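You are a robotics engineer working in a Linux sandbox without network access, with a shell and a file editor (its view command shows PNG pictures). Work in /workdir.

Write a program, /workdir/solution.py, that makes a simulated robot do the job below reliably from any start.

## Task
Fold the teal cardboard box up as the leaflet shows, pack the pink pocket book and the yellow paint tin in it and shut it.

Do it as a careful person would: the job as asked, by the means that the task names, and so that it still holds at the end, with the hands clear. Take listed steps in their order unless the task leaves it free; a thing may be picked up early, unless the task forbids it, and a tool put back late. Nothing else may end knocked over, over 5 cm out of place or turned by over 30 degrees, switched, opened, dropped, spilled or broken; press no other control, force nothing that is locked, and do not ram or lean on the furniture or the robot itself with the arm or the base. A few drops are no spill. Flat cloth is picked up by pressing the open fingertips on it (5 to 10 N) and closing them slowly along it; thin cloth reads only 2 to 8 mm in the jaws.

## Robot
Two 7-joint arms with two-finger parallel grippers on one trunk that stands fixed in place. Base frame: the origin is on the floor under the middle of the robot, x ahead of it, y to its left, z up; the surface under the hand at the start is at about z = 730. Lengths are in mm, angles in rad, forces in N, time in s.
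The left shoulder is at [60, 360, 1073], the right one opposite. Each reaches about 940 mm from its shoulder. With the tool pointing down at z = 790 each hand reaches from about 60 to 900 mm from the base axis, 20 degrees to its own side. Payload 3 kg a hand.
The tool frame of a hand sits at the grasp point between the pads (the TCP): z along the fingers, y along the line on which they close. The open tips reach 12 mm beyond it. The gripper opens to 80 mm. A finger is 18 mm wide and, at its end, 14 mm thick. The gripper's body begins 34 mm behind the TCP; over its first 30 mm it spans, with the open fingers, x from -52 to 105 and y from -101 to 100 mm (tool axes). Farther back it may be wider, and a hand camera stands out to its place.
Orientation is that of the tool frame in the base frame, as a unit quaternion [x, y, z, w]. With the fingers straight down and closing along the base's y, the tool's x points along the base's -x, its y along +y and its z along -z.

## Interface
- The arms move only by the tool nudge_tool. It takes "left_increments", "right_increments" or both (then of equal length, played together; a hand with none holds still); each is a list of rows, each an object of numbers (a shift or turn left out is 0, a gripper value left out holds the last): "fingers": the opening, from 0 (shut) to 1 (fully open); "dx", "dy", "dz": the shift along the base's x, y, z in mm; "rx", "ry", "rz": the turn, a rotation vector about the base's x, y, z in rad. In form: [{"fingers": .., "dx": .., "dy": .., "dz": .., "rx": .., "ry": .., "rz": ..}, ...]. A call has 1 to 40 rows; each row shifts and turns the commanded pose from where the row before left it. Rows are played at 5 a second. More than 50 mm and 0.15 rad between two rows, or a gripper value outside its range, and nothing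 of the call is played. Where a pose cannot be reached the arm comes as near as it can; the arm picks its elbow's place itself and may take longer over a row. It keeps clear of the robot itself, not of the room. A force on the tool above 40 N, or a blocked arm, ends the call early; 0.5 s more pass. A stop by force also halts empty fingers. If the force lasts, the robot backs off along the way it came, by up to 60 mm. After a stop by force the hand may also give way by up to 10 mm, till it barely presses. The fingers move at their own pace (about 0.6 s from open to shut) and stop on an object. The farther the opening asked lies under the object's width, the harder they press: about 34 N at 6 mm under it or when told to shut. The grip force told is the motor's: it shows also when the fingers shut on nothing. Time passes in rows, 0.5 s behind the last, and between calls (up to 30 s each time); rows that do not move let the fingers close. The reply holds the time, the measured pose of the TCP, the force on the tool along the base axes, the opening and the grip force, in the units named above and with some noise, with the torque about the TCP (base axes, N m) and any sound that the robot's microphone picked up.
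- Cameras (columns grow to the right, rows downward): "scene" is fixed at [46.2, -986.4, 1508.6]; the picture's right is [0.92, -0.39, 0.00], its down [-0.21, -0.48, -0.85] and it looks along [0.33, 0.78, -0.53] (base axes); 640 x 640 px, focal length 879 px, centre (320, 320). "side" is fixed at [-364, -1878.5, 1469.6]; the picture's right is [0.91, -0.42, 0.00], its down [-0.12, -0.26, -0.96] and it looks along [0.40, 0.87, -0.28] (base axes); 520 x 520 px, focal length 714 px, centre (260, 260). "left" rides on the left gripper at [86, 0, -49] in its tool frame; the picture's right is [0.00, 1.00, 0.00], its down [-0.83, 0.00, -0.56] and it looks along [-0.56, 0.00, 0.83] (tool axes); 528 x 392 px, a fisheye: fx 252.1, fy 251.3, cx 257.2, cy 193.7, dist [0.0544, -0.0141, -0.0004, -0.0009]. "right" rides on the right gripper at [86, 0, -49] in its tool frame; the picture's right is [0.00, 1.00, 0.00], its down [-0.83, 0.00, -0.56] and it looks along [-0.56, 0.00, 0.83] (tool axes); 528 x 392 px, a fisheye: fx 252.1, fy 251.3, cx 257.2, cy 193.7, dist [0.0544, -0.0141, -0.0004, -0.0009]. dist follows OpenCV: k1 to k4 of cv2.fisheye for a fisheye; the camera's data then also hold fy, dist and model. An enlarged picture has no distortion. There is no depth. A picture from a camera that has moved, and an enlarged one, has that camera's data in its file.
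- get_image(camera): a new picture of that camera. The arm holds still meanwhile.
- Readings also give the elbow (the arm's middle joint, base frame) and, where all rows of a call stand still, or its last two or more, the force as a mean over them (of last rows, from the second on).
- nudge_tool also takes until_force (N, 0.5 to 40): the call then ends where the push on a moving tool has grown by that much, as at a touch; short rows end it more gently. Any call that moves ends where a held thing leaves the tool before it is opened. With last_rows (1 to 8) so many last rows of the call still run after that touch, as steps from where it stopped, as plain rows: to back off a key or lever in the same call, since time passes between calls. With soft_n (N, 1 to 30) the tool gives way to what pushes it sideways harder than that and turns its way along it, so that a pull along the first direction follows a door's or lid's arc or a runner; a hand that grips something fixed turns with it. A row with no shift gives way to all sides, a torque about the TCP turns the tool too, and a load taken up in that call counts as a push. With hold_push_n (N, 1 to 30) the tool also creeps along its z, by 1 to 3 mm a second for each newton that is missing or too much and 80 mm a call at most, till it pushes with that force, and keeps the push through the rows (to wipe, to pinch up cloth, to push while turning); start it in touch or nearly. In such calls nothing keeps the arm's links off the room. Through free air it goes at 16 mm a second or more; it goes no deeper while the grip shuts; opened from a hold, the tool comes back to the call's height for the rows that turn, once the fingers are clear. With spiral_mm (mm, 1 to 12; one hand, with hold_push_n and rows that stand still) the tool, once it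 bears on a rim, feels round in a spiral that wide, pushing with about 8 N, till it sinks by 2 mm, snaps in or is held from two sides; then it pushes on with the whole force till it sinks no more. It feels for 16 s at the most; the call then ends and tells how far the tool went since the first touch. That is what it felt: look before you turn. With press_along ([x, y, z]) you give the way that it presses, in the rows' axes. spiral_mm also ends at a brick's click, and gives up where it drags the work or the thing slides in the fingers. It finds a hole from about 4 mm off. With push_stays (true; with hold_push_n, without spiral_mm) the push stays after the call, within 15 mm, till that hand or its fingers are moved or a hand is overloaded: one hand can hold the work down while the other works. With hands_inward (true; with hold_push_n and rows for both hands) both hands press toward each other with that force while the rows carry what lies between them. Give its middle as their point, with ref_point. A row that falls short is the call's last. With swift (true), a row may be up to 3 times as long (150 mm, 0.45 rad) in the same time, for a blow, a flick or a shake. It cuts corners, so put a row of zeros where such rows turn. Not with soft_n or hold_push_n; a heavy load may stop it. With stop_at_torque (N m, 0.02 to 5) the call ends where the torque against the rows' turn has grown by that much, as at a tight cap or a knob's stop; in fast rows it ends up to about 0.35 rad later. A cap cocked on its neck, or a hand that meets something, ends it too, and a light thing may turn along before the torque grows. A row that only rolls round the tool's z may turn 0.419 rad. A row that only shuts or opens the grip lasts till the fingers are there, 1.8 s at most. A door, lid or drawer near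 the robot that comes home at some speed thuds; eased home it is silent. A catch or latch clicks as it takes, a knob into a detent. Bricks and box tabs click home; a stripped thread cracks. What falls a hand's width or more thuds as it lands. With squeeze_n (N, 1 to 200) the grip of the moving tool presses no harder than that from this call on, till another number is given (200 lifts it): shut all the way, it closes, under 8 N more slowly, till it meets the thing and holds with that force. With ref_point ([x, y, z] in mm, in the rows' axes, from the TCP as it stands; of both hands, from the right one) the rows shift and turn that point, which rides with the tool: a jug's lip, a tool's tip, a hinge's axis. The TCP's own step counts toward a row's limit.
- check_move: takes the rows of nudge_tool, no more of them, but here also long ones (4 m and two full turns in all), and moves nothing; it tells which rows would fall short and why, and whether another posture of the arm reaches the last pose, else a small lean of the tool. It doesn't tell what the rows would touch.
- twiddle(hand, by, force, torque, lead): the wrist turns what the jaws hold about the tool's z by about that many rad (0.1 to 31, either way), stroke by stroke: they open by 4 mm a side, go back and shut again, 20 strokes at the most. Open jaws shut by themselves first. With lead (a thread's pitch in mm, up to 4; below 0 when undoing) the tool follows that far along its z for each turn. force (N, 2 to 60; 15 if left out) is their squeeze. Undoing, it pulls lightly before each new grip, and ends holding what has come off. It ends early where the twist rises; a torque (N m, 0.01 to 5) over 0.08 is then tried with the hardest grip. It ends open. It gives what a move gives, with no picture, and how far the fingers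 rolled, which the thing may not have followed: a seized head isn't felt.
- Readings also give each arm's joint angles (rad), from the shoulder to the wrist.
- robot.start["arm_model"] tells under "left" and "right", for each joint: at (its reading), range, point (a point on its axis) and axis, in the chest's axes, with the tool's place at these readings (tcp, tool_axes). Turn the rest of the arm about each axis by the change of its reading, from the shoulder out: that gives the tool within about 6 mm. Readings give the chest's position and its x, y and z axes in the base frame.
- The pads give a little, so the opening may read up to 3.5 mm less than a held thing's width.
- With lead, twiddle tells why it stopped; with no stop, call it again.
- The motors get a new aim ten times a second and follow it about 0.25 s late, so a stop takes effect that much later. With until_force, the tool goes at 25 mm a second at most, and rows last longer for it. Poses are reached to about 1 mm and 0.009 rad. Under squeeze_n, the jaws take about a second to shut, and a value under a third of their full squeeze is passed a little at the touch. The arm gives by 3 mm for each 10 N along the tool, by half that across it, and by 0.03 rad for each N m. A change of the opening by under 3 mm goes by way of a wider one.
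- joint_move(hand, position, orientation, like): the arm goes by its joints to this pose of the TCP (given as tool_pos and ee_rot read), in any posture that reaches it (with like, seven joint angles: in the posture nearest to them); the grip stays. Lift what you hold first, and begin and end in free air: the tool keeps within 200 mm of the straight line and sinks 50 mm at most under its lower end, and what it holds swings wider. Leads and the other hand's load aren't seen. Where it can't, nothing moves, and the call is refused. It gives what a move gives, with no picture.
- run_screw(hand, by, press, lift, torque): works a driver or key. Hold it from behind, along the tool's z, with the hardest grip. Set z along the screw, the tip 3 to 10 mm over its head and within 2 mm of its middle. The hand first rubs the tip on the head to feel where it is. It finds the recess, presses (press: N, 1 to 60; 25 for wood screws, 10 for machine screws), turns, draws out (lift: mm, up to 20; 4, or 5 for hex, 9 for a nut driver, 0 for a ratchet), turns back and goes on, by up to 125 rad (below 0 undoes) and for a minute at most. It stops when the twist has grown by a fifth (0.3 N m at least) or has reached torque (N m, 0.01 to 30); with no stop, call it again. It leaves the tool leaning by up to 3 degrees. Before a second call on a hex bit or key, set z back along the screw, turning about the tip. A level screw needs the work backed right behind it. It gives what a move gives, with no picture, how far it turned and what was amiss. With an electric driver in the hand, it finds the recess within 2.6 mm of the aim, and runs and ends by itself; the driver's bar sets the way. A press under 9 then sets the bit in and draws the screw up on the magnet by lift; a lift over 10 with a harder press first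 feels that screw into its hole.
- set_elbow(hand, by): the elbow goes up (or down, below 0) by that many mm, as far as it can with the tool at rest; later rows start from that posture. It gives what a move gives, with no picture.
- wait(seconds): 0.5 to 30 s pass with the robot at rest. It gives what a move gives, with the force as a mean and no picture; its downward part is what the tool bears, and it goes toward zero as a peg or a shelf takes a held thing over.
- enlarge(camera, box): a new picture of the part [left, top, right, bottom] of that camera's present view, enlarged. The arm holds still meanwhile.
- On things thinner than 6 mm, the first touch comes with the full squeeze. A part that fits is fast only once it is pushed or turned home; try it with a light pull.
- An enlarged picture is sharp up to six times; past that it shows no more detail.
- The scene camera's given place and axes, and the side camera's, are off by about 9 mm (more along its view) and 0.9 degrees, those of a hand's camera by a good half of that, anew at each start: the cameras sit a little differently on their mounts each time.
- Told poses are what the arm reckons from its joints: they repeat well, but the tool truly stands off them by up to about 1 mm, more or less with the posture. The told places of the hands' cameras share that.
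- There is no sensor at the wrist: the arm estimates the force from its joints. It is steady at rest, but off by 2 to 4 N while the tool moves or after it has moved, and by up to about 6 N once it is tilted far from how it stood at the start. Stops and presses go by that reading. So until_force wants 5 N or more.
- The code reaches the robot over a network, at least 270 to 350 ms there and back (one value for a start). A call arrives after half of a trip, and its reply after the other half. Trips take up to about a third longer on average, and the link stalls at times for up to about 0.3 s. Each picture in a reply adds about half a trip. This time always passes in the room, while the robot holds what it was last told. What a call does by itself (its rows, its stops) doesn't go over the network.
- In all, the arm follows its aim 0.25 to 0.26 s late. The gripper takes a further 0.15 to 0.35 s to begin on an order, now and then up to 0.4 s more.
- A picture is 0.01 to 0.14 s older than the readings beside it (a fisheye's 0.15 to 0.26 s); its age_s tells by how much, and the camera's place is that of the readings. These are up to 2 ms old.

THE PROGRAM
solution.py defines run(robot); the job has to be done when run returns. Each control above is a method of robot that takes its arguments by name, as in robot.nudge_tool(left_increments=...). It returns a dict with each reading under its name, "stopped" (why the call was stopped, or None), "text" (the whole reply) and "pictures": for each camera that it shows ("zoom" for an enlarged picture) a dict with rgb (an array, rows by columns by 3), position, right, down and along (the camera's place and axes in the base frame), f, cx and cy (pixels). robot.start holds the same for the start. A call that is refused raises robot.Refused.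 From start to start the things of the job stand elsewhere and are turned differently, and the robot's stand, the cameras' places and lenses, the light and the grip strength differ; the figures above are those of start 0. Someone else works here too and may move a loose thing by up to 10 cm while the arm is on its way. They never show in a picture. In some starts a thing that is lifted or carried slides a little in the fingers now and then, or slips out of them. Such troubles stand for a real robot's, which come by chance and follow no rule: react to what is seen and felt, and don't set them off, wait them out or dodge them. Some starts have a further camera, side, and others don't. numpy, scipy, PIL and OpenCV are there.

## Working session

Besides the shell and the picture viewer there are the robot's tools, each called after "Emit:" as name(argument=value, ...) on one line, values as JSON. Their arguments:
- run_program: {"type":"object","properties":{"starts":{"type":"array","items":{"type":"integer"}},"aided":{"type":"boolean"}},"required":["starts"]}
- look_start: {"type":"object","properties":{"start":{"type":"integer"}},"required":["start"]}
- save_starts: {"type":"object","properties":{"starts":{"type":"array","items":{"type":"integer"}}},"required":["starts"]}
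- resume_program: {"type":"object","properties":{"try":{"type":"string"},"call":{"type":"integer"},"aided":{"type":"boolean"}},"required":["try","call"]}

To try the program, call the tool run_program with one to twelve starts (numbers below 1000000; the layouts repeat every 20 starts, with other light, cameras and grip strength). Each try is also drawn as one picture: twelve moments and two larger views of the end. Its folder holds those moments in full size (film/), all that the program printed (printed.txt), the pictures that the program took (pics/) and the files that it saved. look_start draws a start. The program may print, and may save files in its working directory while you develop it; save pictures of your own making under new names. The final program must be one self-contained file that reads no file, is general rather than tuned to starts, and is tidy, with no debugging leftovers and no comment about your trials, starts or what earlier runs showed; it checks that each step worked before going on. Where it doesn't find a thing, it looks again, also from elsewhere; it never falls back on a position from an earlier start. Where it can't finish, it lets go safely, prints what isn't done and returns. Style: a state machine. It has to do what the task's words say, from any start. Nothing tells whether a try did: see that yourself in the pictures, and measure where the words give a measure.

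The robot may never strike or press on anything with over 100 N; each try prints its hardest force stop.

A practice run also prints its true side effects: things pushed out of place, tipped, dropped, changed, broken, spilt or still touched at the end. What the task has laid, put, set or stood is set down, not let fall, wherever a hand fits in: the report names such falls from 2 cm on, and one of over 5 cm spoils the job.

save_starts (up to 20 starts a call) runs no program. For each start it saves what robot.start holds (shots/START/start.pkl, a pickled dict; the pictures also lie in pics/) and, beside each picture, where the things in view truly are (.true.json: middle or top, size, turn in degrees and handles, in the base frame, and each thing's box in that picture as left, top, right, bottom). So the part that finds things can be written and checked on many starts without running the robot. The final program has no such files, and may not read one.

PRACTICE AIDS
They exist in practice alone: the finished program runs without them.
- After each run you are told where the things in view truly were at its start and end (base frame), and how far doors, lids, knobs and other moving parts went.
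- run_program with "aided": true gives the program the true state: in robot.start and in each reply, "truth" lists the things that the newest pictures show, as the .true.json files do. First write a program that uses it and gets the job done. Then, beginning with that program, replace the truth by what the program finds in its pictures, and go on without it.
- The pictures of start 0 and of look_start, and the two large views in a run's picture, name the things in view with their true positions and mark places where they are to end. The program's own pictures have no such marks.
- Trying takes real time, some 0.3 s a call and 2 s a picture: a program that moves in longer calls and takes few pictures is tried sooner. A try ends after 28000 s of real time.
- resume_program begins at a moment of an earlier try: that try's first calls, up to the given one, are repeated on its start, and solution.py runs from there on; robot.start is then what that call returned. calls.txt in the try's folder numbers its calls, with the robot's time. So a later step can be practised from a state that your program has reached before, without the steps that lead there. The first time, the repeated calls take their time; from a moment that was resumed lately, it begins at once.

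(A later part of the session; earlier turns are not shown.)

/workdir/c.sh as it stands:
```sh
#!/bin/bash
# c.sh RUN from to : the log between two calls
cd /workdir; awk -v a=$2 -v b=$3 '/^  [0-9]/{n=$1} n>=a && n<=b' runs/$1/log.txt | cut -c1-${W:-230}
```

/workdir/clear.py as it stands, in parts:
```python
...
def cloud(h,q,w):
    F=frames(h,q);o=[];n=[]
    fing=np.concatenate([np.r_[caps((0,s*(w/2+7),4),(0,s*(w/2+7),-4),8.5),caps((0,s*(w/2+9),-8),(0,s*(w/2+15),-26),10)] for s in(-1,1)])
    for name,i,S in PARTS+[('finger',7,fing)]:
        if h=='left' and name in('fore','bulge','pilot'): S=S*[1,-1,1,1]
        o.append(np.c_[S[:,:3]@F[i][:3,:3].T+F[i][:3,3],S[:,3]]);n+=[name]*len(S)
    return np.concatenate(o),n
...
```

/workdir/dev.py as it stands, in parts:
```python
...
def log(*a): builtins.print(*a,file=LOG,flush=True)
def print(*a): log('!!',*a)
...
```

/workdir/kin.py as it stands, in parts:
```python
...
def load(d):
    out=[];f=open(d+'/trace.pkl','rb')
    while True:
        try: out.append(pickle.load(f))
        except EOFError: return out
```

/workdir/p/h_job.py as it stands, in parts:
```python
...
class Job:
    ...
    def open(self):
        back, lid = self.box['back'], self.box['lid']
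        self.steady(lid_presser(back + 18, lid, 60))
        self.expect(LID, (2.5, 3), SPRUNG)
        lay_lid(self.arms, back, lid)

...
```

```bash
cd /workdir && ./c.sh 092_start109 168 218; grep -n -B3 -A3 'limit at 40' runs/092_start106/log.txt runs/092_start112/log.txt | cut -c18-260
```

```text
  168 f[-35 -201 14] e[0.1 0.1 2.3] F[-1 0 3] w6 b[7 75 16] e[3.2 0.1 11.6] F[-3 5 28] w80 |
  169 f[-35 -196 14] e[-0.1 -4.3 0.3] F[1 -12 0] w4 b[7 75 16] e[3.2 -0. 11.6] F[-2 5 28] w80 |
  170 f[-36 -164 84] e[-0.9 -1.3 0.6] F[0 -2 0] w6 b[7 75 16] e[3.2 0.1 11.6] F[-2 5 27] w80 | y=23 fr=25 to=24 in=14
  171 f[-35 -201 51] e[-0.2 0.6 0.7] F[0 1 0] w7 b[7 75 16] e[3.2 0.1 11.6] F[-1 4 26] w80 | fr=6 to=6 in=-0
  172 f[-35 -122 103] e[-0.2 0.1 1.6] F[0 -1 2] w52 b[7 75 16] e[3.3 -0. 11.6] F[-2 5 26] w80 | fr=76 to=19 in=8 eFf=88 eNf=87
  173 f[-35 -65 38] e[-0.3 0.8 2.5] F[1 1 6] w29 b[7 75 16] e[3.3 -0.2 11.6] F[-1 5 26] w80 | fr=91 to=98 in=42 sF=91 eFf=92 sN=91 eNf=92
  174 f[-35 -65 37] e[-0.2 0.6 1.8] F[-2 2 5] w29 b[123 106 75] e[-0.3 0.5 1.4] F[-1 -2 1] w80 | in=43 eFf=91 eNf=91
  175 f[-42 -66 23] e[0.1 0.5 1.5] F[0 -2 3] w34 | x=481 y=27 ya=177 in=53
  176 f[-42 -66 23] e[0.1 0.1 1.1] F[0 -2 4] w29 | y=24 to=97 in=60
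  177 f[-42 -68 25] e[0. 0.6 0.9] F[0 0 3] w24 | fr=89 to=91 in=70 sF=89 eFf=90 sN=89 eNf=90 z=1
  178 f[-42 -71 27] e[0.2 0.5 0.7] F[0 0 2] w18 | to=79 in=88 ba=1.0 ti=1 z=2
  179 f[-42 -73 28] e[0.3 0.4 0.3] F[-1 1 1] w14 | to=72 in=100 sF=88 sN=88
  180 f[-42 -73 38] e[0. 0.2 -0.1] F[-2 1 -1] w64 | to=71 in=103 ba=-0.0 ti=0 z=1
!! Could not fold the front wall over the ears: its inner part has caught. Looking again.
== 180 t=420 INSPECT 
  181 b[446 97 80] e[-0.4 -0.1 0.1] F[1 -1 0] w64 |
  182 f[490 -151 172] e[-0.2 -1. 1.8] F[1 1 1] w80 b[490 150 171] e[-0.1 -0.3 0.7] F[0 -1 -1] w80 |
    fit 3 share 0.78 moved 5.3 (0.2s)
    fit 5 share 0.77 moved 0.3 (0.1s)
   seen fr=89.5 to=88.0(+17.1) in=91.0(-12.3) sN=89.0 eNf=89.5 eNb=86.0(+1.9) sF=89.0 eFf=89.5 eFb=85.8 x=481.8(+1.1) y=21.2(-2.2) ya=177.0 elb 336.0 -314.0
== 184 t=425 LATCH 
  185 JM left [-0. 0.1 0.5 2.5 -0.1 0.6 -1.1] dq 0.04 t429 |
  186 f[0 -73 103] e[0.4 0.1 0.7] F[1 1 0] w0 |
    fit 3 share 0.64 moved 1.0 (0.1s)
  189 f[1 -72 65] e[0.6 0.8 9.4] F[-4 -3 22] w0 | y=23 to=72 in=102 z=0
== 189 t=438 INSPECT 
  190 b[486 93 80] e[-0.1 -0.7 0.4] F[0 0 -1] w0 |
  191 f[490 -151 172] e[0. -0.9 1.5] F[1 0 1] w80 b[490 150 171] e[-0.5 -0.3 0.8] F[-1 -2 -1] w80 |
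    fit 3 share 0.74 moved 0.4 (0.2s)
    fit 5 share 0.72 moved 0.2 (0.1s)
   seen fr=89.5 to=88.0(+16.3) in=91.0(-10.7) sN=89.0 eNf=89.5 eNb=85.9(+1.8) sF=89.0 eFf=89.5 eFb=85.8 x=481.6(+0.9) y=21.5(-1.9) ya=177.1 elb 326.0 -314.0
== 193 t=443 LATCH 
  194 f[-1 -73 103] e[-0.6 -0.3 1. ] F[0 2 0] w0 |
    fit 3 share 0.64 moved 1.1 (0.1s)
  197 f[0 -73 65] e[0.5 0.2 9.5] F[-4 -1 22] w0 | in=100
== 197 t=454 INSPECT 
  198 b[486 95 81] e[0.5 0.2 0.7] F[0 -1 0] w0 |
  199 f[490 -151 171] e[0. -0.9 1.4] F[3 3 1] w80 b[490 150 171] e[0.3 0. 0.9] F[0 -2 -1] w80 |
    fit 3 share 0.74 moved 0.5 (0.2s)
    fit 5 share 0.74 moved 0.2 (0.1s)
   seen fr=89.5 to=88.0(+15.7) in=91.0(-9.4) sN=89.0 eNf=89.5 eNb=85.9(+1.8) sF=89.0 eFf=89.5 eFb=85.9 x=481.5(+0.8) y=21.1(-2.2) ya=177.1 elb 327.0 -314.0
== 201 t=459 PLACE [0, 154]
  202 JM right [-0.3 0.1 0.7 2.5 -0.1 0.6 -1. ] dq 0.07 t464 |
  203 f[0 41 93] e[-0.1 -0.6 0.6] F[0 1 -1] w7 b[1 232 93] e[-0.2 -0. -0.2] F[-1 -1 0] w5 |
    fit 3 share 0.61 moved 1.0 (0.1s)
  206 f[0 42 15] e[-0.4 -0.2 4.1] F[-2 0 6] w7 b[1 232 16] e[0. 0.5 3.9] F[-3 0 13] w5 |
  207 f[0 -44 15] e[1.3 -0.7 4.2] F[-2 3 8] w6 b[6 147 16] e[-0. 0.4 3.9] F[0 7 12] w5 | x=486 y=102 ya=178 in=58 sF=86 eFf=86 sN=85 eNf=83
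  208 f[0 -100 15] e[2.1 -0.9 4.2] F[-1 4 9] w7 b[8 90 16] e[-1.1 0.4 3.8] F[0 5 12] w5 | x=490 y=153 fr=42
== 208 t=486 INSPECT 
  209 f[484 -67 80] e[-1.9 1.7 -0.1] F[0 1 2] w5 b[486 123 80] e[1.9 2.4 0.3] F[0 -1 -1] w7 | y=154 z=1
  210 f[488 -148 170] e[-2.1 2. 0.2] F[1 1 2] w80 b[492 153 170] e[2.4 2.8 0.4] F[0 -1 0] w80 | to=56
    fit 3 share 0.64 moved 11.2 (0.2s)
    fit 5 share 0.64 moved 0.4 (0.1s)
!! stray 7600
!! Could not see how far the box is folded: it is not where it was. Looking again.
== 212 t=492 SURVEY 
  213 f[418 -189 349] e[-2. 1.2 -0.7] F[0 2 2] w80 b[422 192 350] e[1.7 2.1 0.3] F[0 -2 -1] w80 |
    fit 3 share 0.58 moved 20.4 (0.2s)
    fit 3 share 0.58 moved 20.4 (0.2s)
   seen fr=89.5(+48.5) to=88.0(+31.9) in=91.0(+32.7) sN=89.0(+4.1) eNf=89.5(+6.4) eNb=85.9(+1.8) sF=89.0(+3.2) eFf=89.5(+3.2) eFb=85.9 x=493.0(+3.2) y=152.8(-1.0) ya=178.0 elb 301.0 -313.0
   table [ 336.  798. -315.  546.] goal [486.  23. 730.] [(array([445.2, 410.4]), 52, True), (array([610.1, 330.6]), 36, True)]
== 215 t=497 INSPECT 
  216 f[491 -148 170] e[-1.8 2.3 0.3] F[2 2 0] w80 b[495 152 171] e[2. 2.4 0.7] F[0 -1 0] w80 |
    fit 3 share 0.63 moved 5.7 (0.3s)
    fit 5 share 0.67 moved 1.1 (0.1s)
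!! stray 7475
!! Could not see how far the box is folded: it is not where it was. Looking again.
== 218 t=502 SURVEY 
/log.txt-204-    fit 3 share 0.80 moved 3.3 (0.1s)
/log.txt-205-  180 f[1 43 15] e[1.3 0.5 4.1] F[-1 -4 11] w6 b[1 232 16] e[-0.7 0.3 3.7] F[-2 1 13] w6 | z=0
/log.txt-206-  181 f[1 -42 15] e[-0.5 0.9 3.9] F[-2 1 12] w6 b[1 150 16] e[-1.8 2.8 3.9] F[-1 10 12] w6 | x=358 y=-98
/log.txt:207:  182 f[0 -90 16] e[-1.8 5.1 4.4] F[0 -2 0] w6 b[1 103 17] e[-3. 8.1 4.4] F[0 1 -1] w6 | x=359 y=-140 z=1 ## stopped in row 23 (left hand): the force on the tool passed its limit at 40 N (the readings are from after the stop); the
/log.txt-208-  183 f[3 -94 15] e[0.7 0.8 4.1] F[-2 1 12] w6 b[4 97 16] e[-0. 1.9 4. ] F[-3 9 11] w6 | x=362 y=-144 z=0
/log.txt-209-== 183 t=428 INSPECT 
/log.txt-210-  184 f[359 -121 79] e[0.9 -0.6 -1. ] F[-1 0 1] w6 b[359 69 79] e[-0.4 -0.8 -0.7] F[-3 0 -4] w6 | y=-145 z=1

/log.txt-413-  357 f[0 42 92] e[0.3 0.5 -0.4] F[-1 -1 1] w6 b[2 231 93] e[0.4 -0.1 0.2] F[-1 0 0] w6 |
/log.txt-414-    fit 3 share 0.57 moved 4.5 (0.1s)
/log.txt-415-  360 f[1 42 15] e[0.5 0.3 3.7] F[-2 -3 13] w6 b[1 232 16] e[-0.5 -0. 4.1] F[-3 0 12] w6 | ba=0.1 li=-0.1
/log.txt:416:  361 f[-2 108 15] e[1.7 -19. 4. ] F[0 0 1] w6 b[-1 296 17] e[2.2 -20.5 4.5] F[-1 0 2] w6 | x=362 y=-92 ## stopped in row 33 (right hand): the force on the tool passed its limit at 40 N (the readings are from after the stop); the 
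/log.txt-417-  362 f[-4 149 15] e[1.2 0.5 3.9] F[0 -4 11] w6 b[-4 336 16] e[1.2 -2.7 4.2] F[-1 -7 13] w6 | x=361 y=-53
/log.txt-418-== 362 t=886 INSPECT 
/log.txt-419-  363 f[359 -5 80] e[-0.3 0.8 -0.1] F[-1 0 0] w6 b[361 184 80] e[0.5 0.2 -0.1] F[-1 0 0] w6 | y=-52 ba=2.0 li=1.1
```

```bash
cd /workdir && grep -l 'has caught' runs/*/log.txt; python3 - <<'E'
import glob,kin,re
for d in sorted(glob.glob('runs/0[6-9]*')):
    try: L=open(d+'/log.txt').read();tr=kin.load(d)
    except Exception: continue
    S=[(int(m[1]),m[2]) for m in re.finditer(r'^== (\d+) t=\d+ (\w+)',L,re.M)]
    for i,(n,s) in enumerate(S[:-1]):
        if s=='ROLL':
            o=[]
            for name,k,r in tr:
                if n<r['n']<=S[i+1][0] and name=='nudge_tool':
                    hs=[h for h in('left','right') if h+'_increments' in k]
                    if len(hs)!=1: continue
                    h=hs[0];c=round(k[h+'_increments'][-1]['fingers']*80)
                    if c in(25,19,13,0) : o.append('%.0f/%.0f%s'%(r[h+'_width'],r[h+'_finger_force'],'c'*r['text'].count('click')));hh=h
            tot=sum(r['text'].count('click') for _,_,r in tr)
            print(d[5:].replace('_start',' '),hh[0],*o,'|',tot)
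E
```

```text
runs/078_start9/log.txt
runs/092_start109/log.txt
069 0 l 19/0 9/34 9/34 | 2
069 16 r 22/10 9/24 9/23 | 2
069 16 r 19/0 9/16 9/16 | 2
070 0 l 17/9 9/34 9/34 | 2
070 16 r 23/9 9/23 9/23 | 2
071 13 r 23/2 9/31 9/31 | 2
071 19 l 20/5 9/33 9/33 | 2
071 2 l | 0
071 2 l | 0
071 2 l | 0
072 2 l 21/8 9/26 9/26 | 2
073 12 r 19/2 9/28 9/29 | 2
073 12 r | 2
073 12 r 22/3 9/40 9/41 | 2
073 15 l 18/7 9/33 9/33 | 0
073 15 l | 0
073 15 l | 0
073 18 r 21/8 9/27 9/27 | 0
073 18 r 19/0 5/5 5/5 | 0
073 3 l 19/7 9/45 9/46 | 2
073 7 r 18/0 9/36 9/36 | 2
074 15 l 27/32 28/10 28/10 28/16 | 0
075 15 l 19/0 10/8 9/19cc | 2
076 15 l 18/2 14/8 10/10 9/17cc | 2
077 1 r 20/6 9/5cc | 2
077 4 r 20/9 9/7cc | 2
077 6 r 22/7 13/8 10/11 9/13cc | 2
078 10 r 23/10 14/7 10/11 9/15 | 2
078 10 r 19/1 14/7 10/11 9/15cc | 2
078 11 r 18/5 13/7 11/8 9/27 | 2
078 17 r 19/0 9/10cc | 2
078 5 r 20/2 10/8cc | 2
078 8 r 21/7 14/8 10/10 9/17 | 2
078 9 l 32/1 | 2
078 9 l 20/2 10/10cc | 2
079 10 r 28/9 22/10 16/8 9/23 9/23 9/22 9/23 9/23 9/23cc | 2
080 10 r 28/9 23/10 16/8 10/23 9/22 10/23cc | 2
081 22 l 27/7 19/0 13/0 9/38 9/38cc | 2
081 23 l 28/12 22/10 15/9 9/25 10/25 10/25cc | 2
081 26 r 28/11 21/10 14/2 9/27 10/26 10/27cc | 2
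081 34 r 25/2 18/2 13/0 9/36 9/36 9/36 10/36cc | 2
081 35 l 26/6 22/2 14/2 9/39 9/39 10/38 9/39 | 2
081 38 r 24/9 17/6 13/4 9/34 9/34 10/34cc | 2
082 38 r 25/5 22/2 13/0 9/34 9/34cc | 2
082 40 l 27/7 20/4 14/7 9/33 9/33 10/33cc | 2
082 41 r 28/9 21/10 14/3 9/29 10/29 10/28cc | 2
082 44 r 26/15 18/7 13/0 9/40 9/40 10/40 10/40 9/40 | 2
082 45 r 28/12 22/12 16/11 10/21 10/20 10/21 11/21cc | 2
082 47 r 28/7 22/10 17/9 10/16 10/15 10/17 11/18cc | 2
082 49 l 27/8 20/5 13/6 9/39 9/40 10/39cc | 2
082 53 r 28/12 22/10 16/10 9/23 10/25 10/25 11/25cc | 2
083 60 l 27/8 19/1 13/0 9/38 9/37 9/38 9/38cc | 2
083 63 l 28/11 22/11 16/11 10/16 10/16 10/18 11/20cc | 2
083 66 r 25/9 17/6 12/0 9/34 9/34 10/34cc | 2
083 67 r 27/10 23/2 13/3 9/41 9/41 10/41 11/41cc | 2
083 68 r 26/8 19/0 13/0 9/39 9/39cc | 2
083 70 r 26/12 19/2 13/0 9/38 9/37 10/37 9/36 9/36cc | 2
083 71 r 28/10 21/12 16/8 10/22 10/21 10/22cc | 2
083 72 r 28/12 23/10 17/10 9/25 9/25 9/25 10/25cc | 2
083 74 r 28/10 21/9 14/2 9/26 10/26 10/26cc | 2
083 76 r 27/8 20/1 14/4 9/34 9/34 10/34 11/34cc | 2
083 77 r 27/8 19/0 13/0 9/39 9/39cc | 2
083 79 l 27/11 19/2 11/7 9/30 9/30 10/30 11/30 9/30 | 2
088 94 r 26/8 19/0 13/0 9/39 9/39 9/39 9/39cc | 2
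088 95 l 28/11 22/11 16/10 10/19 10/19 10/20cc | 2
091 83 l 26/2 34/1 12/6 9/43 9/43 9/44 9/43cc | 2
091 86 r 28/11 22/10 15/9 9/25 10/25 10/25 11/25cc | 2
091 89 l 26/5 19/0 13/0 9/41 9/41 10/41cc | 2
091 90 r 26/8 20/8 14/6 9/38 9/38 10/38 10/38cc | 2
092 100 l 25/9 19/2 12/6 9/40 9/40 10/40 9/41 | 2
092 106 r 27/8 19/0 13/0 9/40 9/40 10/40 9/40 9/40cc | 2
092 109 l 29/10 24/12 18/12 14/19 | 0
092 112 r 27/10 22/2 12/6 9/31 9/32 10/32 9/32 10/32cc | 2
092 113 r 31/23 19/5 13/6 9/40 9/40 10/40cc | 2
092 114 r 27/8 19/0 13/0 9/39 9/40 9/39 9/39cc | 2
```

```bash
cd /workdir && for r in 07 08 09; do ./s.sh $r 2>/dev/null | grep -oE '^#### [0-9]+_start[0-9]+|[0-9]+[A-Z]+[-+0-9a-z]*(\{[a-z]+\})*\{4.N\}' | tr '\n' ' ' | sed 's/#### /\n/g' | grep '{'; done; python3 - <<'E'
import kin,numpy as np
for d,ns in(('092_start106',(181,182)),('092_start112',(360,361))):
    for n,k,r in kin.load('runs/'+d):
        if r['n'] in ns: print(d,r['n'],r['text'] if r['stopped'] else [r['left_joint angles'],r['right_joint angles'],r['left_elbow'],r['right_elbow']],'\n')
E
```

```text
071_start14 12FINDbook{40N} 17SLIDEbook{41N} 28FINDbook{40N} 32SLIDEbook{42N} 46SLIDEbook{42N} 60SLIDEbook{41N} 70FINDbook{40N} 74SLIDEbook{40N} 
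071_start2 171ROLL{40N} 198ROLL{46N} 211ROLL{43N} 
073_start12 210ROLL{46N} 223ROLL{44N} 
073_start14 104SIDE+{40N} 
073_start15 12PLACE-{40N} 164ROLL{47N} 186ROLL{44N} 
073_start18 12PLACE-{40N} 156ROLL{40N} 195ROLL{46N} 
078_start14 64PLACE0{40N} 
078_start8 135ROLL{40N} 
081_start26 261CARRYbook{40N} 
081_start34 186PLACE-154{40N} 
081_start38 125ROLL{40N} 
083_start67 113ROLL{40N} 
083_start79 150ROLL{40N} 
088_start95 219OPEN{40N} 
091_start90 125ROLL{40N} 
092_start106 175PLACE0154{40N} 
092_start112 354PLACE054{40N} 
092_start113 134ROLL{40N} 
092_start106 181 [[0.405, 0.452, 0.407, 2.67, 1.002, -0.12, -1.595], [0.447, 0.456, 0.201, 2.571, -0.628, 0.148, 1.25], [237.0, 249.0, 1324.1], [244.0, -254.0, 1320.8]] 

092_start106 182 clock: 426.8
left_tool_pos: [356.5, 77.5, 746.6]
left_ee_rot: [0.626, 0.777, -0.04, 0.054]
left_force: [0.0, 1.1, -1.2]
left_torque: [-0.19, 0.29, 0.01]
left_width: 5.8
left_finger_force: 0.0
left_joint angles: [0.696, 0.452, 0.204, 2.597, 0.949, -0.038, -1.433]
left_elbow: [210.9, 212.1, 1321.8]
right_tool_pos: [356.3, -115.1, 745.6]
right_ee_rot: [0.001, 1.0, -0.001, 0.0]
right_force: [0.4, -1.5, 0.1]
right_torque: [0.06, 0.08, -0.05]
right_width: 6.4
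right_finger_force: 0.0
right_joint angles: [0.405, 0.414, 0.138, 2.662, -0.672, 0.091, 1.203]
right_elbow: [241.0, -270.1, 1329.0]
left joints allow a turn about the tool's z of: [4.014, -3.84]
right joints allow a turn about the tool's z of: [1.571, -5.236]
chest position: [0.1, 0.1, 1073.0]
chest axes: [[1.0, 0.0, -0.0001], [0.0, 1.0, 0.0], [0.0001, 0.0, 1.0]]
stops so far: 1, the hardest at 40 N
stopped in row 23 (left hand): the force on the tool passed its limit at 40 N (the readings are from after the stop); the commanded pose is now the measured one 

092_start112 360 [[0.632, 0.457, 0.222, 2.604, 0.761, -0.042, -1.309], [0.377, 0.428, 0.157, 2.635, -0.693, 0.103, 1.211], [219.9, 221.0, 1320.9], [245.9, -271.9, 1326.9]] 

092_start112 361 clock: 881.3
left_tool_pos: [364.0, 141.7, 746.7]
left_ee_rot: [0.63, 0.774, -0.044, 0.055]
left_force: [-0.9, -0.1, 1.8]
left_torque: [0.19, -0.21, -0.06]
left_width: 6.2
left_finger_force: 0.0
left_joint angles: [0.278, 0.44, 0.429, 2.728, 0.719, -0.134, -1.424]
left_elbow: [245.1, 270.8, 1327.0]
right_tool_pos: [362.0, -46.4, 745.2]
right_ee_rot: [0.002, 1.0, 0.0, 0.001]
right_force: [0.5, 0.3, 1.3]
right_torque: [0.03, 0.01, -0.05]
right_width: 5.9
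right_finger_force: 0.1
right_joint angles: [0.454, 0.478, 0.232, 2.517, -0.607, 0.188, 1.262]
right_elbow: [247.0, -247.9, 1316.2]
left joints allow a turn about the tool's z of: [3.84, -4.189]
right joints allow a turn about the tool's z of: [1.571, -5.411]
chest position: [-0.1, 0.2, 1072.9]
chest axes: [[1.0, 0.0, 0.0001], [0.0, 1.0, 0.0], [-0.0001, 0.0, 1.0]]
stops so far: 1, the hardest at 40 N
stopped in row 33 (right hand): the force on the tool passed its limit at 40 N (the readings are from after the stop); the commanded pose is now the measured one 
```

```bash
cd /workdir && cat clear.py | head -50; python3 - <<'E'
import kin,clear,numpy as np
from scipy.spatial.distance import cdist
N=np.array(clear.cloud('left',np.zeros(7),0)[1])
for d in '092_start106 092_start112 081_start34 078_start14 073_start15 073_start18'.split():
  for n,k,r in kin.load('runs/'+d):
    if n=='nudge_tool' and r['stopped'] and '40 N' in r['stopped'] and len(k)>1:
        a=clear.cloud('left',r['left_joint angles'],r['left_width'])[0];c=clear.cloud('right',r['right_joint angles'],r['right_width'])[0]
        D=cdist(a[:,:3],c[:,:3])-a[:,3:]-c[:,3];i,j=np.unravel_index(D.argmin(),D.shape)
        print(d,r['n'],r['stopped'][:34],round(D.min()),N[i],N[j],np.round(r['left_tool_pos']),np.round(r['right_tool_pos']),r['left_joint angles'],r['right_joint angles'])
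E
```

```text
from kin import *
from scipy.spatial.distance import cdist
def caps(a,b,r,d=12):
    a,b=np.array(a,float),np.array(b,float);n=int(np.linalg.norm(b-a)/d)+2
    return np.c_[np.linspace(a,b,n),np.full(n,r)]
def boxs(lo,hi,r=8):
    ax=[np.linspace(l+r,h-r,max(1,int((h-l-2*r)/9)+2)) for l,h in zip(lo,hi)]
    P=np.stack(np.meshgrid(*ax),-1).reshape(-1,3)
    k=np.zeros(len(P),bool)
    for i in range(3): k|=(P[:,i]==ax[i][0])|(P[:,i]==ax[i][-1])
    return np.c_[P[k],np.full(k.sum(),r)]
PARTS=[('elbow',3,caps((0,0,-60),(0,0,60),60)),('fore',4,np.r_[caps((0,0,-330),(0,0,-190),55),caps((0,40,-170),(0,85,-60),40)]),('bulge',4,caps((0,55,0),(0,85,0),49)),
 ('l6',5,caps((0,0,0),(80,0,0),49)),('wrist',6,caps((0,0,-45),(0,0,75),46)),('pilot',6,caps((0,0,78),(0,60,78),28)),
 ('body',7,np.r_[boxs((-20,-101,-60),(20,101,-34)),boxs((-27,-101,-100),(27,101,-52),14)]),('block',7,boxs((-52,-15,-82),(-25,15,-44))),
 ('cam',7,np.r_[caps((25,0,-85),(85,0,-72),9),caps((91,-4,-67),(91,4,-67),17)])]
def cloud(h,q,w):
    F=frames(h,q);o=[];n=[]
    fing=np.concatenate([np.r_[caps((0,s*(w/2+7),4),(0,s*(w/2+7),-4),8.5),caps((0,s*(w/2+9),-8),(0,s*(w/2+15),-26),10)] for s in(-1,1)])
    for name,i,S in PARTS+[('finger',7,fing)]:
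        if h=='left' and name in('fore','bulge','pilot'): S=S*[1,-1,1,1]
        o.append(np.c_[S[:,:3]@F[i][:3,:3].T+F[i][:3,3],S[:,3]]);n+=[name]*len(S)
    return np.concatenate(o),n
def gap(ql,wl,qr,wr):
    a,na=cloud('left',ql,wl);b,nb=cloud('right',qr,wr)
    D=cdist(a[:,:3],b[:,:3])-a[:,3:]-b[:,3];i,j=np.unravel_index(D.argmin(),D.shape)
    return D[i,j],na[i],nb[j]
if __name__=='__main__':
    import sys
    for d in sys.argv[1:]:
        try: tr=load(d)
        except Exception: continue
        o=[(*gap(r['left_joint angles'],r['left_width'],r['right_joint angles'],r['right_width']),i+1,'other arm' in r['text'],bool(r['stopped'])) for i,(n,k,r) in enumerate(tr) if 'left_width' in r]
        if o: print(d,'min %.0f %s %s call %d'%min(o)[:4],['%.0f %s %s c%d %s'%(*x[:4],'guard' if x[4] else 'stop') for x in o if x[4] or x[5]][:4])
092_start106 182 stopped in row 23 (left hand): the 47 block body [356.  78. 747.] [ 356. -115.  746.] [0.696, 0.452, 0.204, 2.597, 0.949, -0.038, -1.433] [0.405, 0.414, 0.138, 2.662, -0.672, 0.091, 1.203]
092_start112 361 stopped in row 33 (right hand): th 43 block body [364. 142. 747.] [362. -46. 745.] [0.278, 0.44, 0.429, 2.728, 0.719, -0.134, -1.424] [0.454, 0.478, 0.232, 2.517, -0.607, 0.188, 1.262]
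081_start34 193 stopped in row 18 (left hand): the 46 block body [352.  92. 746.] [ 357. -101.  746.] [0.602, 0.44, 0.26, 2.628, 0.915, -0.021, -1.644] [0.44, 0.422, 0.143, 2.634, -0.651, 0.113, 1.208]
078_start14 71 stopped in row 12 (right hand): th 124 block body [349. 137. 746.] [ 349. -134.  745.] [0.276, 0.419, 0.386, 2.782, 0.367, -0.115, -1.316] [0.307, 0.408, 0.166, 2.684, -0.866, 0.084, 1.326]
073_start15 19 stopped in row 11 (left hand): the 47 body block [454. 105. 746.] [488. -82. 746.] [0.443, 0.501, 0.091, 2.436, -0.209, 0.213, 0.899] [0.014, 0.628, 0.436, 2.314, -0.492, 0.241, -0.894]
073_start15 20 stopped in row 5 (left hand): the  47 body block [459. 102. 746.] [489. -89. 746.] [0.442, 0.508, 0.096, 2.417, -0.213, 0.223, 0.885] [0.009, 0.621, 0.429, 2.325, -0.49, 0.236, -0.887]
073_start15 21 stopped in row 18 (left hand): the 46 body block [473.  71. 745.] [ 486. -119.  746.] [0.454, 0.552, 0.12, 2.321, -0.229, 0.279, 0.836] [-0.021, 0.588, 0.4, 2.391, -0.482, 0.178, -0.85]
073_start18 19 stopped in row 17 (left hand): the 48 block body [369. 147. 746.] [404. -42. 745.] [0.265, 0.424, 0.309, 2.773, 0.178, -0.129, -1.026] [0.421, 0.518, 0.234, 2.423, -0.524, 0.236, 0.956]
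073_start18 20 stopped in row 12 (left hand): the 50 block body [376. 143. 746.] [392. -51. 745.] [0.257, 0.426, 0.298, 2.742, 0.115, -0.084, -1.093] [0.452, 0.496, 0.204, 2.471, -0.496, 0.206, 1.051]
073_start18 203 stopped in row 5 (right hand): the 7 body body [388.  47. 746.] [346. -96. 784.] [0.309, 0.518, 0.351, 2.442, -0.415, 0.3, -2.105] [0.878, 0.265, -0.178, 2.742, -0.428, 0.086, 1.126]
073_start18 204 stopped in row 5 (right hand): the 5 body body [387.  47. 746.] [346. -98. 775.] [0.305, 0.518, 0.354, 2.442, -0.419, 0.304, -2.105] [0.895, 0.304, -0.204, 2.742, -0.44, 0.028, 1.136]
```

```bash
cd /workdir && python3 - <<'E'
import kin,clear,numpy as np
N=np.array(clear.cloud('left',np.zeros(7),0)[1])
for n,k,r in kin.load('runs/092_start100'):
    if 'left_width' not in r or n=='get_image' or not 133<r['n']<175: continue
    a=clear.cloud('left',r['left_joint angles'],r['left_width'])[0];y=a[:,1]+a[:,3]
    print(r['n'],n[:5],round(y.max()),N[y.argmax()],np.round(r['left_elbow']),np.round(r['left_joint angles'],2),np.round(r['left_tool_pos']))
E
./s.sh 092_start100 | cut -c1-400; grep table runs/092_start100/log.txt | cut -c1-60
```

```text
134 joint 440 elbow [ 164.  326. 1381.] [-0.05  0.1   0.5   2.47 -0.08  0.59 -1.06] [490. 150. 900.]
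135 joint 440 elbow [ 164.  326. 1381.] [-0.05  0.1   0.5   2.47 -0.08  0.59 -1.06] [490. 150. 900.]
136 nudge 381 elbow [ 154.  290. 1378.] [-0.    0.16  1.03  2.9   1.11  0.06 -1.63] [252. 105. 804.]
139 nudge 381 elbow [ 153.  290. 1378.] [-0.    0.16  1.02  2.9   1.11  0.07 -1.63] [252. 105. 804.]
140 nudge 388 elbow [ 169.  286. 1372.] [ 0.26  0.18  0.56  2.79  0.83  0.17 -1.55] [322. 106. 804.]
141 nudge 388 elbow [ 169.  286. 1372.] [ 0.26  0.18  0.56  2.79  0.83  0.17 -1.54] [322. 105. 804.]
142 nudge 388 elbow [ 169.  286. 1372.] [ 0.26  0.18  0.56  2.79  0.83  0.17 -1.54] [322. 105. 804.]
143 nudge 431 elbow [ 160.  317. 1381.] [ 0.25  0.09  0.2   2.47 -0.03  0.59 -1.1 ] [489. 150. 900.]
146 joint 436 elbow [ 163.  322. 1381.] [ 0.09  0.09  0.36  2.47 -0.05  0.59 -1.08] [490. 150. 900.]
147 joint 436 elbow [ 163.  322. 1381.] [ 0.09  0.09  0.36  2.47 -0.05  0.59 -1.08] [490. 150. 900.]
148 nudge 441 elbow [ 159.  325. 1382.] [ 0.23  0.07  0.13  2.92 -0.94  0.14  1.32] [335. 202. 807.]
151 nudge 441 elbow [ 159.  325. 1382.] [ 0.23  0.07  0.14  2.92 -0.93  0.14  1.31] [335. 202. 807.]
152 nudge 420 elbow [ 245.  302. 1336.] [ 0.3   0.38  0.01  2.7  -1.67  0.1   1.99] [335. 202. 744.]
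153 nudge 417 elbow [ 243.  300. 1337.] [ 0.31  0.38  0.02  2.7  -1.61  0.11  1.95] [335. 197. 744.]
154 nudge 427 elbow [ 154.  315. 1383.] [ 0.21  0.07  0.3   2.88 -0.75  0.2   1.27] [335. 163. 814.]
155 nudge 436 elbow [ 200.  319. 1365.] [ 0.25  0.21  0.07  2.82 -1.29  0.12  1.62] [335. 202. 780.]
156 nudge 424 elbow [ 146.  315. 1385.] [-0.17  0.06  0.78  2.85 -0.57  0.2   1.19] [337. 122. 832.]
157 nudge 396 elbow [ 244.  287. 1333.] [ 0.2   0.41  0.43  2.58 -1.2   0.24  1.8 ] [339.  66. 767.]
158 nudge 396 elbow [ 245.  287. 1332.] [ 0.21  0.41  0.42  2.58 -1.21  0.24  1.8 ] [339.  67. 766.]
159 nudge 393 elbow [ 260.  286. 1320.] [ 0.15  0.48  0.55  2.53 -0.93  0.44  1.58] [332.  67. 752.]
160 nudge 394 elbow [ 261.  288. 1320.] [ 0.14  0.48  0.55  2.54 -0.92  0.44  1.57] [332.  66. 752.]
161 nudge 400 elbow [ 259.  292. 1323.] [ 0.13  0.47  0.53  2.56 -0.96  0.37  1.58] [332.  70. 754.]
162 nudge 400 elbow [ 259.  292. 1323.] [ 0.13  0.47  0.53  2.56 -0.96  0.37  1.57] [332.  70. 754.]
163 nudge 405 elbow [ 257.  296. 1325.] [ 0.12  0.46  0.51  2.59 -0.99  0.3   1.59] [331.  73. 757.]
164 nudge 406 elbow [ 258.  297. 1325.] [ 0.11  0.46  0.52  2.59 -0.98  0.3   1.57] [332.  73. 757.]
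165 nudge 409 elbow [ 257.  300. 1326.] [ 0.1   0.45  0.51  2.6  -1.    0.26  1.58] [332.  74. 758.]
166 nudge 405 elbow [ 257.  296. 1326.] [ 0.11  0.45  0.52  2.58 -0.96  0.32  1.56] [332.  73. 757.]
167 nudge 400 elbow [ 256.  292. 1326.] [ 0.13  0.46  0.53  2.57 -0.93  0.38  1.55] [332.  73. 756.]
168 nudge 407 elbow [ 256.  298. 1326.] [ 0.12  0.45  0.49  2.6  -1.    0.25  1.58] [331.  74. 758.]
169 nudge 408 elbow [ 257.  299. 1326.] [ 0.11  0.45  0.5   2.6  -1.    0.24  1.57] [331.  74. 758.]
170 nudge 413 elbow [ 249.  303. 1333.] [ 0.08  0.42  0.54  2.62 -0.95  0.26  1.53] [331.  74. 768.]
171 nudge 426 elbow [ 207.  319. 1362.] [-0.12  0.27  0.79  2.7  -0.66  0.31  1.31] [332.  74. 810.]
172 nudge 550 elbow [ 218.  440. 1348.] [-0.94  0.46  1.36  2.43 -0.7   0.74 -0.62] [490. 150. 900.]
#### 092_start100 380 954.4: 0SURVEY>x433,y-8,ya-170 12PLACE->x390,y2 23PLACE->x385 33SIDE->sN49 48SIDE+>sN50(+4.0),sF77 63SIDE->sN85 76SIDE+>sF85,eFb-2(+5.2) 90EAR+->86,eFb-2(+4.7) 101EAR++>87 111EAR-+>86 123PLACE0>x376 133EAR-->85 145ROLL{left}{left}{cc}>fr90 174LATCH 183PLACE0154>x383,y141 194PRISE>fl22 208PLACE054>x375,y50 219BACK>ba42 233OPEN>ba3 246PLACE-154>x386,y144 257WING->96 274WING+>93
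   table [ 240.  600. -312.  537.] goal [375.   3. 730.] [(a
```

```bash
cd /workdir && python3 - <<'E'
import kin,clear,numpy as np,glob,re
for d in sorted(glob.glob('runs/0[89]*')):
    try: L=open(d+'/log.txt').read();tr=[x for x in kin.load(d) if x[0]!='get_image' and 'left_width' in x[2]]
    except Exception: continue
    S=[(int(m[1]),m[2]) for m in re.finditer(r'^== (\d+) t=\d+ (\w+)',L,re.M)]
    for (n0,k0,r0),(n,k,r) in zip(tr,tr[1:]):
        for h,s in(('left',1),('right',-1)):
          if s*r[h+'_elbow'][1]>395 and s*(r[h+'_elbow'][1]-r0[h+'_elbow'][1])>25:
            st=[x[1] for x in S if x[0]<r['n']][-2:]
            print(d[5:],r['n'],n[:5],h,st,np.round(r[h+'_elbow']),np.round(r0[h+'_joint angles'],2),'->',np.round(r[h+'_joint angles'],2))
E
```

```text
081_start22 14 nudge right ['INSPECT', 'FIND'] [ -65. -421. 1369.] [ 0.55  0.21 -0.14  2.29  0.05  0.64 -1.2 ] -> [ 0.44 -0.7  -0.02  2.52  0.07  1.5   0.41]
081_start22 305 nudge left ['INSPECT', 'SHUT'] [ 295.  403. 1296.] [-0.25  0.65  0.59  2.17 -0.09  0.34 -1.26] -> [-0.38  0.6   0.63  2.24 -0.08  0.35 -1.35]
081_start23 292 nudge left ['INSPECT', 'SHUT'] [ 267.  397. 1322.] [-0.26  0.54  0.64  2.41 -0.02  0.22 -1.29] -> [-0.43  0.49  0.7   2.48 -0.01  0.22 -1.39]
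081_start26 322 nudge right ['INSPECT', 'SHUT'] [ 250. -408. 1334.] [-0.35  0.48  0.72  2.57 -0.08  0.12 -1.19] -> [-0.56  0.44  0.81  2.64 -0.1   0.12 -1.29]
081_start34 366 nudge right ['INSPECT', 'SHUT'] [ 247. -415. 1335.] [-0.39  0.48  0.74  2.61 -0.16  0.09 -1.12] -> [-0.61  0.44  0.84  2.68 -0.18  0.1  -1.21]
081_start35 277 nudge left ['INSPECT', 'SHUT'] [ 291.  405. 1299.] [-0.26  0.64  0.6   2.2  -0.09  0.33 -1.26] -> [-0.4   0.59  0.64  2.27 -0.08  0.33 -1.35]
082_start38 297 nudge right ['INSPECT', 'SHUT'] [ 255. -414. 1329.] [-0.36  0.51  0.72  2.54 -0.13  0.14 -1.16] -> [-0.57  0.47  0.81  2.61 -0.14  0.14 -1.26]
082_start41 14 nudge right ['INSPECT', 'FIND'] [ -72. -406. 1368.] [ 0.51  0.08 -0.05  2.47  0.01  0.59 -1.13] -> [ 0.36 -0.7   0.04  2.53  0.1   1.5   0.38]
082_start41 298 nudge right ['INSPECT', 'SHUT'] [ 281. -399. 1310.] [-0.32  0.12  0.76  2.47 -0.15  0.59 -1.01] -> [-0.43  0.55  0.75  2.31 -0.18  0.34 -1.18]
082_start41 306 nudge right ['INSPECT', 'SHUT'] [ 287. -421. 1300.] [-0.35  0.64  0.67  2.27 -0.22  0.3  -1.17] -> [-0.5   0.6   0.72  2.34 -0.21  0.3  -1.26]
082_start44 14 nudge right ['INSPECT', 'FIND'] [ -70. -407. 1369.] [ 0.44  0.2  -0.04  2.3   0.01  0.64 -1.17] -> [ 0.36 -0.69  0.04  2.52  0.1   1.5   0.37]
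082_start44 140 nudge right ['INSPECT', 'EAR'] [ 220. -397. 1355.] [-0.68  0.2   1.1   2.46 -0.3   0.61 -0.9 ] -> [-0.66  0.35  1.    2.79 -0.32  0.21 -1.  ]
082_start44 308 nudge right ['INSPECT', 'SHUT'] [ 291. -400. 1300.] [-0.33  0.12  0.77  2.47 -0.16  0.6  -1.  ] -> [-0.41  0.6   0.73  2.23 -0.21  0.38 -1.16]
082_start44 316 nudge right ['INSPECT', 'SHUT'] [ 295. -422. 1291.] [-0.34  0.68  0.66  2.19 -0.25  0.34 -1.14] -> [-0.48  0.63  0.7   2.26 -0.24  0.34 -1.23]
082_start45 14 nudge right ['INSPECT', 'FIND'] [ -73. -407. 1368.] [ 0.46  0.16 -0.04  2.36  0.01  0.62 -1.15] -> [ 0.36 -0.7   0.04  2.53  0.1   1.5   0.38]
082_start45 301 nudge right ['INSPECT', 'SHUT'] [ 278. -400. 1313.] [-0.34  0.12  0.78  2.47 -0.15  0.6  -1.01] -> [-0.44  0.54  0.76  2.32 -0.18  0.34 -1.18]
082_start45 309 nudge right ['INSPECT', 'SHUT'] [ 283. -422. 1303.] [-0.36  0.63  0.67  2.28 -0.22  0.29 -1.15] -> [-0.51  0.58  0.72  2.35 -0.21  0.3  -1.25]
082_start47 269 nudge right ['INSPECT', 'SHUT'] [ 261. -396. 1328.] [-0.36  0.12  0.8   2.47 -0.16  0.59 -1.01] -> [-0.48  0.48  0.82  2.46 -0.15  0.27 -1.16]
082_start47 277 nudge right ['INSPECT', 'SHUT'] [ 269. -418. 1317.] [-0.36  0.57  0.7   2.42 -0.21  0.2  -1.14] -> [-0.54  0.52  0.77  2.49 -0.2   0.21 -1.23]
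082_start49 299 nudge left ['INSPECT', 'SHUT'] [ 298.  405. 1292.] [-0.26  0.66  0.59  2.14 -0.11  0.37 -1.27] -> [-0.39  0.62  0.63  2.21 -0.1   0.37 -1.36]
082_start53 125 nudge right ['INSPECT', 'EAR'] [ 260. -410. 1326.] [-0.37  0.39  0.76  2.16 -0.41  0.74 -0.91] -> [-0.55  0.49  0.84  2.5  -0.36  0.39 -1.04]
083_start63 294 nudge left ['INSPECT', 'SHUT'] [ 265.  397. 1325.] [-0.27  0.53  0.64  2.42  0.02  0.21 -1.31] -> [-0.44  0.48  0.71  2.49  0.03  0.22 -1.41]
083_start67 288 nudge right ['INSPECT', 'SHUT'] [ 265. -399. 1324.] [-0.28  0.53  0.65  2.43 -0.    0.2  -1.28] -> [-0.45  0.48  0.72  2.5   0.    0.2  -1.38]
083_start68 293 nudge right ['INSPECT', 'SHUT'] [ 280. -396. 1311.] [-0.32  0.12  0.76  2.47 -0.14  0.59 -1.01] -> [-0.42  0.55  0.75  2.31 -0.18  0.34 -1.17]
083_start68 301 nudge right ['INSPECT', 'SHUT'] [ 285. -419. 1302.] [-0.34  0.63  0.66  2.28 -0.22  0.3  -1.15] -> [-0.49  0.59  0.72  2.35 -0.21  0.3  -1.24]
083_start70 291 nudge right ['INSPECT', 'SHUT'] [ 264. -397. 1326.] [-0.27  0.52  0.64  2.44  0.01  0.2  -1.3 ] -> [-0.45  0.48  0.72  2.5   0.02  0.21 -1.4 ]
083_start71 276 nudge right ['INSPECT', 'SHUT'] [ 278. -404. 1312.] [-0.28  0.58  0.62  2.32 -0.06  0.26 -1.26] -> [-0.44  0.53  0.68  2.39 -0.05  0.26 -1.36]
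083_start72 14 nudge right ['INSPECT', 'FIND'] [ -68. -412. 1369.] [ 0.53  0.08 -0.07  2.47  0.01  0.59 -1.13] -> [ 0.39 -0.69  0.01  2.52  0.09  1.5   0.39]
083_start76 317 nudge right ['INSPECT', 'SHUT'] [ 286. -403. 1305.] [-0.26  0.61  0.61  2.26 -0.08  0.3  -1.25] -> [-0.41  0.56  0.65  2.33 -0.07  0.3  -1.35]
083_start77 139 nudge right ['INSPECT', 'EAR'] [ 251. -405. 1334.] [-0.4   0.35  0.8   2.23 -0.38  0.7  -0.9 ] -> [-0.56  0.45  0.86  2.57 -0.34  0.34 -1.02]
083_start77 311 nudge right ['INSPECT', 'SHUT'] [ 324. -411. 1259.] [-0.26  0.79  0.59  1.91 -0.21  0.5  -1.22] -> [-0.37  0.75  0.62  1.98 -0.2   0.49 -1.3 ]
083_start79 14 nudge right ['INSPECT', 'FIND'] [ -40. -470. 1364.] [ 0.77  0.31 -0.39  2.17  0.18  0.69 -1.31] -> [ 0.7  -0.72 -0.23  2.52 -0.05  1.5   0.55]
083_start79 314 nudge left ['INSPECT', 'SHUT'] [ 296.  403. 1295.] [-0.25  0.65  0.59  2.17 -0.1   0.35 -1.25] -> [-0.39  0.61  0.63  2.23 -0.09  0.35 -1.34]
085_start76 192 nudge right [] [ 263. -414. 1323.] [-0.08  0.58  0.68  2.29 -0.55  0.33 -0.56] -> [-0.56  0.5   0.84  2.5  -0.52  0.27 -0.86]
086_start76 192 nudge right [] [ 263. -416. 1323.] [-0.08  0.58  0.68  2.29 -0.55  0.33 -0.55] -> [-0.56  0.51  0.85  2.5  -0.53  0.27 -0.86]
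087_start76 192 nudge right [] [ 227. -483. 1326.] [-0.08  0.58  0.68  2.29 -0.55  0.33 -0.55] -> [-0.99  0.53  1.05  2.59 -0.48  0.3  -1.11]
088_start95 95 nudge left ['INSPECT', 'EAR'] [ 315.  397. 1274.] [-0.63  0.18  1.06  2.46 -0.27  0.61 -0.92] -> [-0.35  0.7   0.7   2.08 -0.59  0.55 -0.84]
088_start95 207 nudge right ['INSPECT', 'BACK'] [ 232. -405. 1347.] [-0.48  0.14  0.92  2.47 -0.2   0.6  -0.98] -> [-0.55  0.35  0.67  2.52 -0.41  0.52 -1.09]
088_start95 348 nudge left ['INSPECT', 'SHUT'] [ 293.  403. 1298.] [-0.25  0.64  0.59  2.19 -0.09  0.34 -1.27] -> [-0.39  0.59  0.63  2.26 -0.08  0.34 -1.36]
091_start83 356 nudge left ['INSPECT', 'SHUT'] [ 259.  396. 1330.] [-0.27  0.5   0.65  2.48  0.05  0.17 -1.31] -> [-0.46  0.46  0.73  2.55  0.06  0.17 -1.41]
091_start90 377 nudge right ['INSPECT', 'SHUT'] [ 262. -400. 1326.] [-0.28  0.52  0.65  2.45  0.    0.19 -1.29] -> [-0.46  0.47  0.72  2.52  0.01  0.2  -1.39]
092_start100 172 nudge left ['ROLL', 'INSPECT'] [ 218.  440. 1348.] [-0.12  0.27  0.79  2.7  -0.66  0.31  1.31] -> [-0.94  0.46  1.36  2.43 -0.7   0.74 -0.62]
092_start100 368 nudge left ['INSPECT', 'SHUT'] [ 246.  396. 1339.] [-0.3   0.46  0.69  2.57  0.14  0.12 -1.38] -> [-0.51  0.41  0.79  2.64  0.14  0.12 -1.48]
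092_start109 14 nudge right ['INSPECT', 'FIND'] [ -70. -406. 1369.] [ 0.42  0.3  -0.04  2.15  0.01  0.69 -1.2 ] -> [ 0.36 -0.69  0.04  2.52  0.1   1.5   0.37]
092_start112 14 nudge right ['INSPECT', 'FIND'] [ -64. -421. 1369.] [ 0.58  0.08 -0.13  2.47  0.02  0.59 -1.14] -> [ 0.44 -0.69 -0.03  2.52  0.07  1.5   0.41]
092_start112 413 nudge right ['INSPECT', 'SHUT'] [ 246. -395. 1339.] [-0.29  0.46  0.7   2.58  0.13  0.11 -1.35] -> [-0.51  0.41  0.8   2.66  0.12  0.11 -1.45]
092_start113 125 nudge right ['INSPECT', 'EAR'] [ 256. -408. 1330.] [-0.38  0.37  0.78  2.19 -0.4   0.72 -0.91] -> [-0.55  0.47  0.84  2.53 -0.34  0.37 -1.04]
092_start113 351 nudge right ['INSPECT', 'SHUT'] [ 332. -412. 1246.] [-0.26  0.84  0.59  1.81 -0.22  0.56 -1.25] -> [-0.36  0.8   0.61  1.88 -0.2   0.56 -1.32]
```

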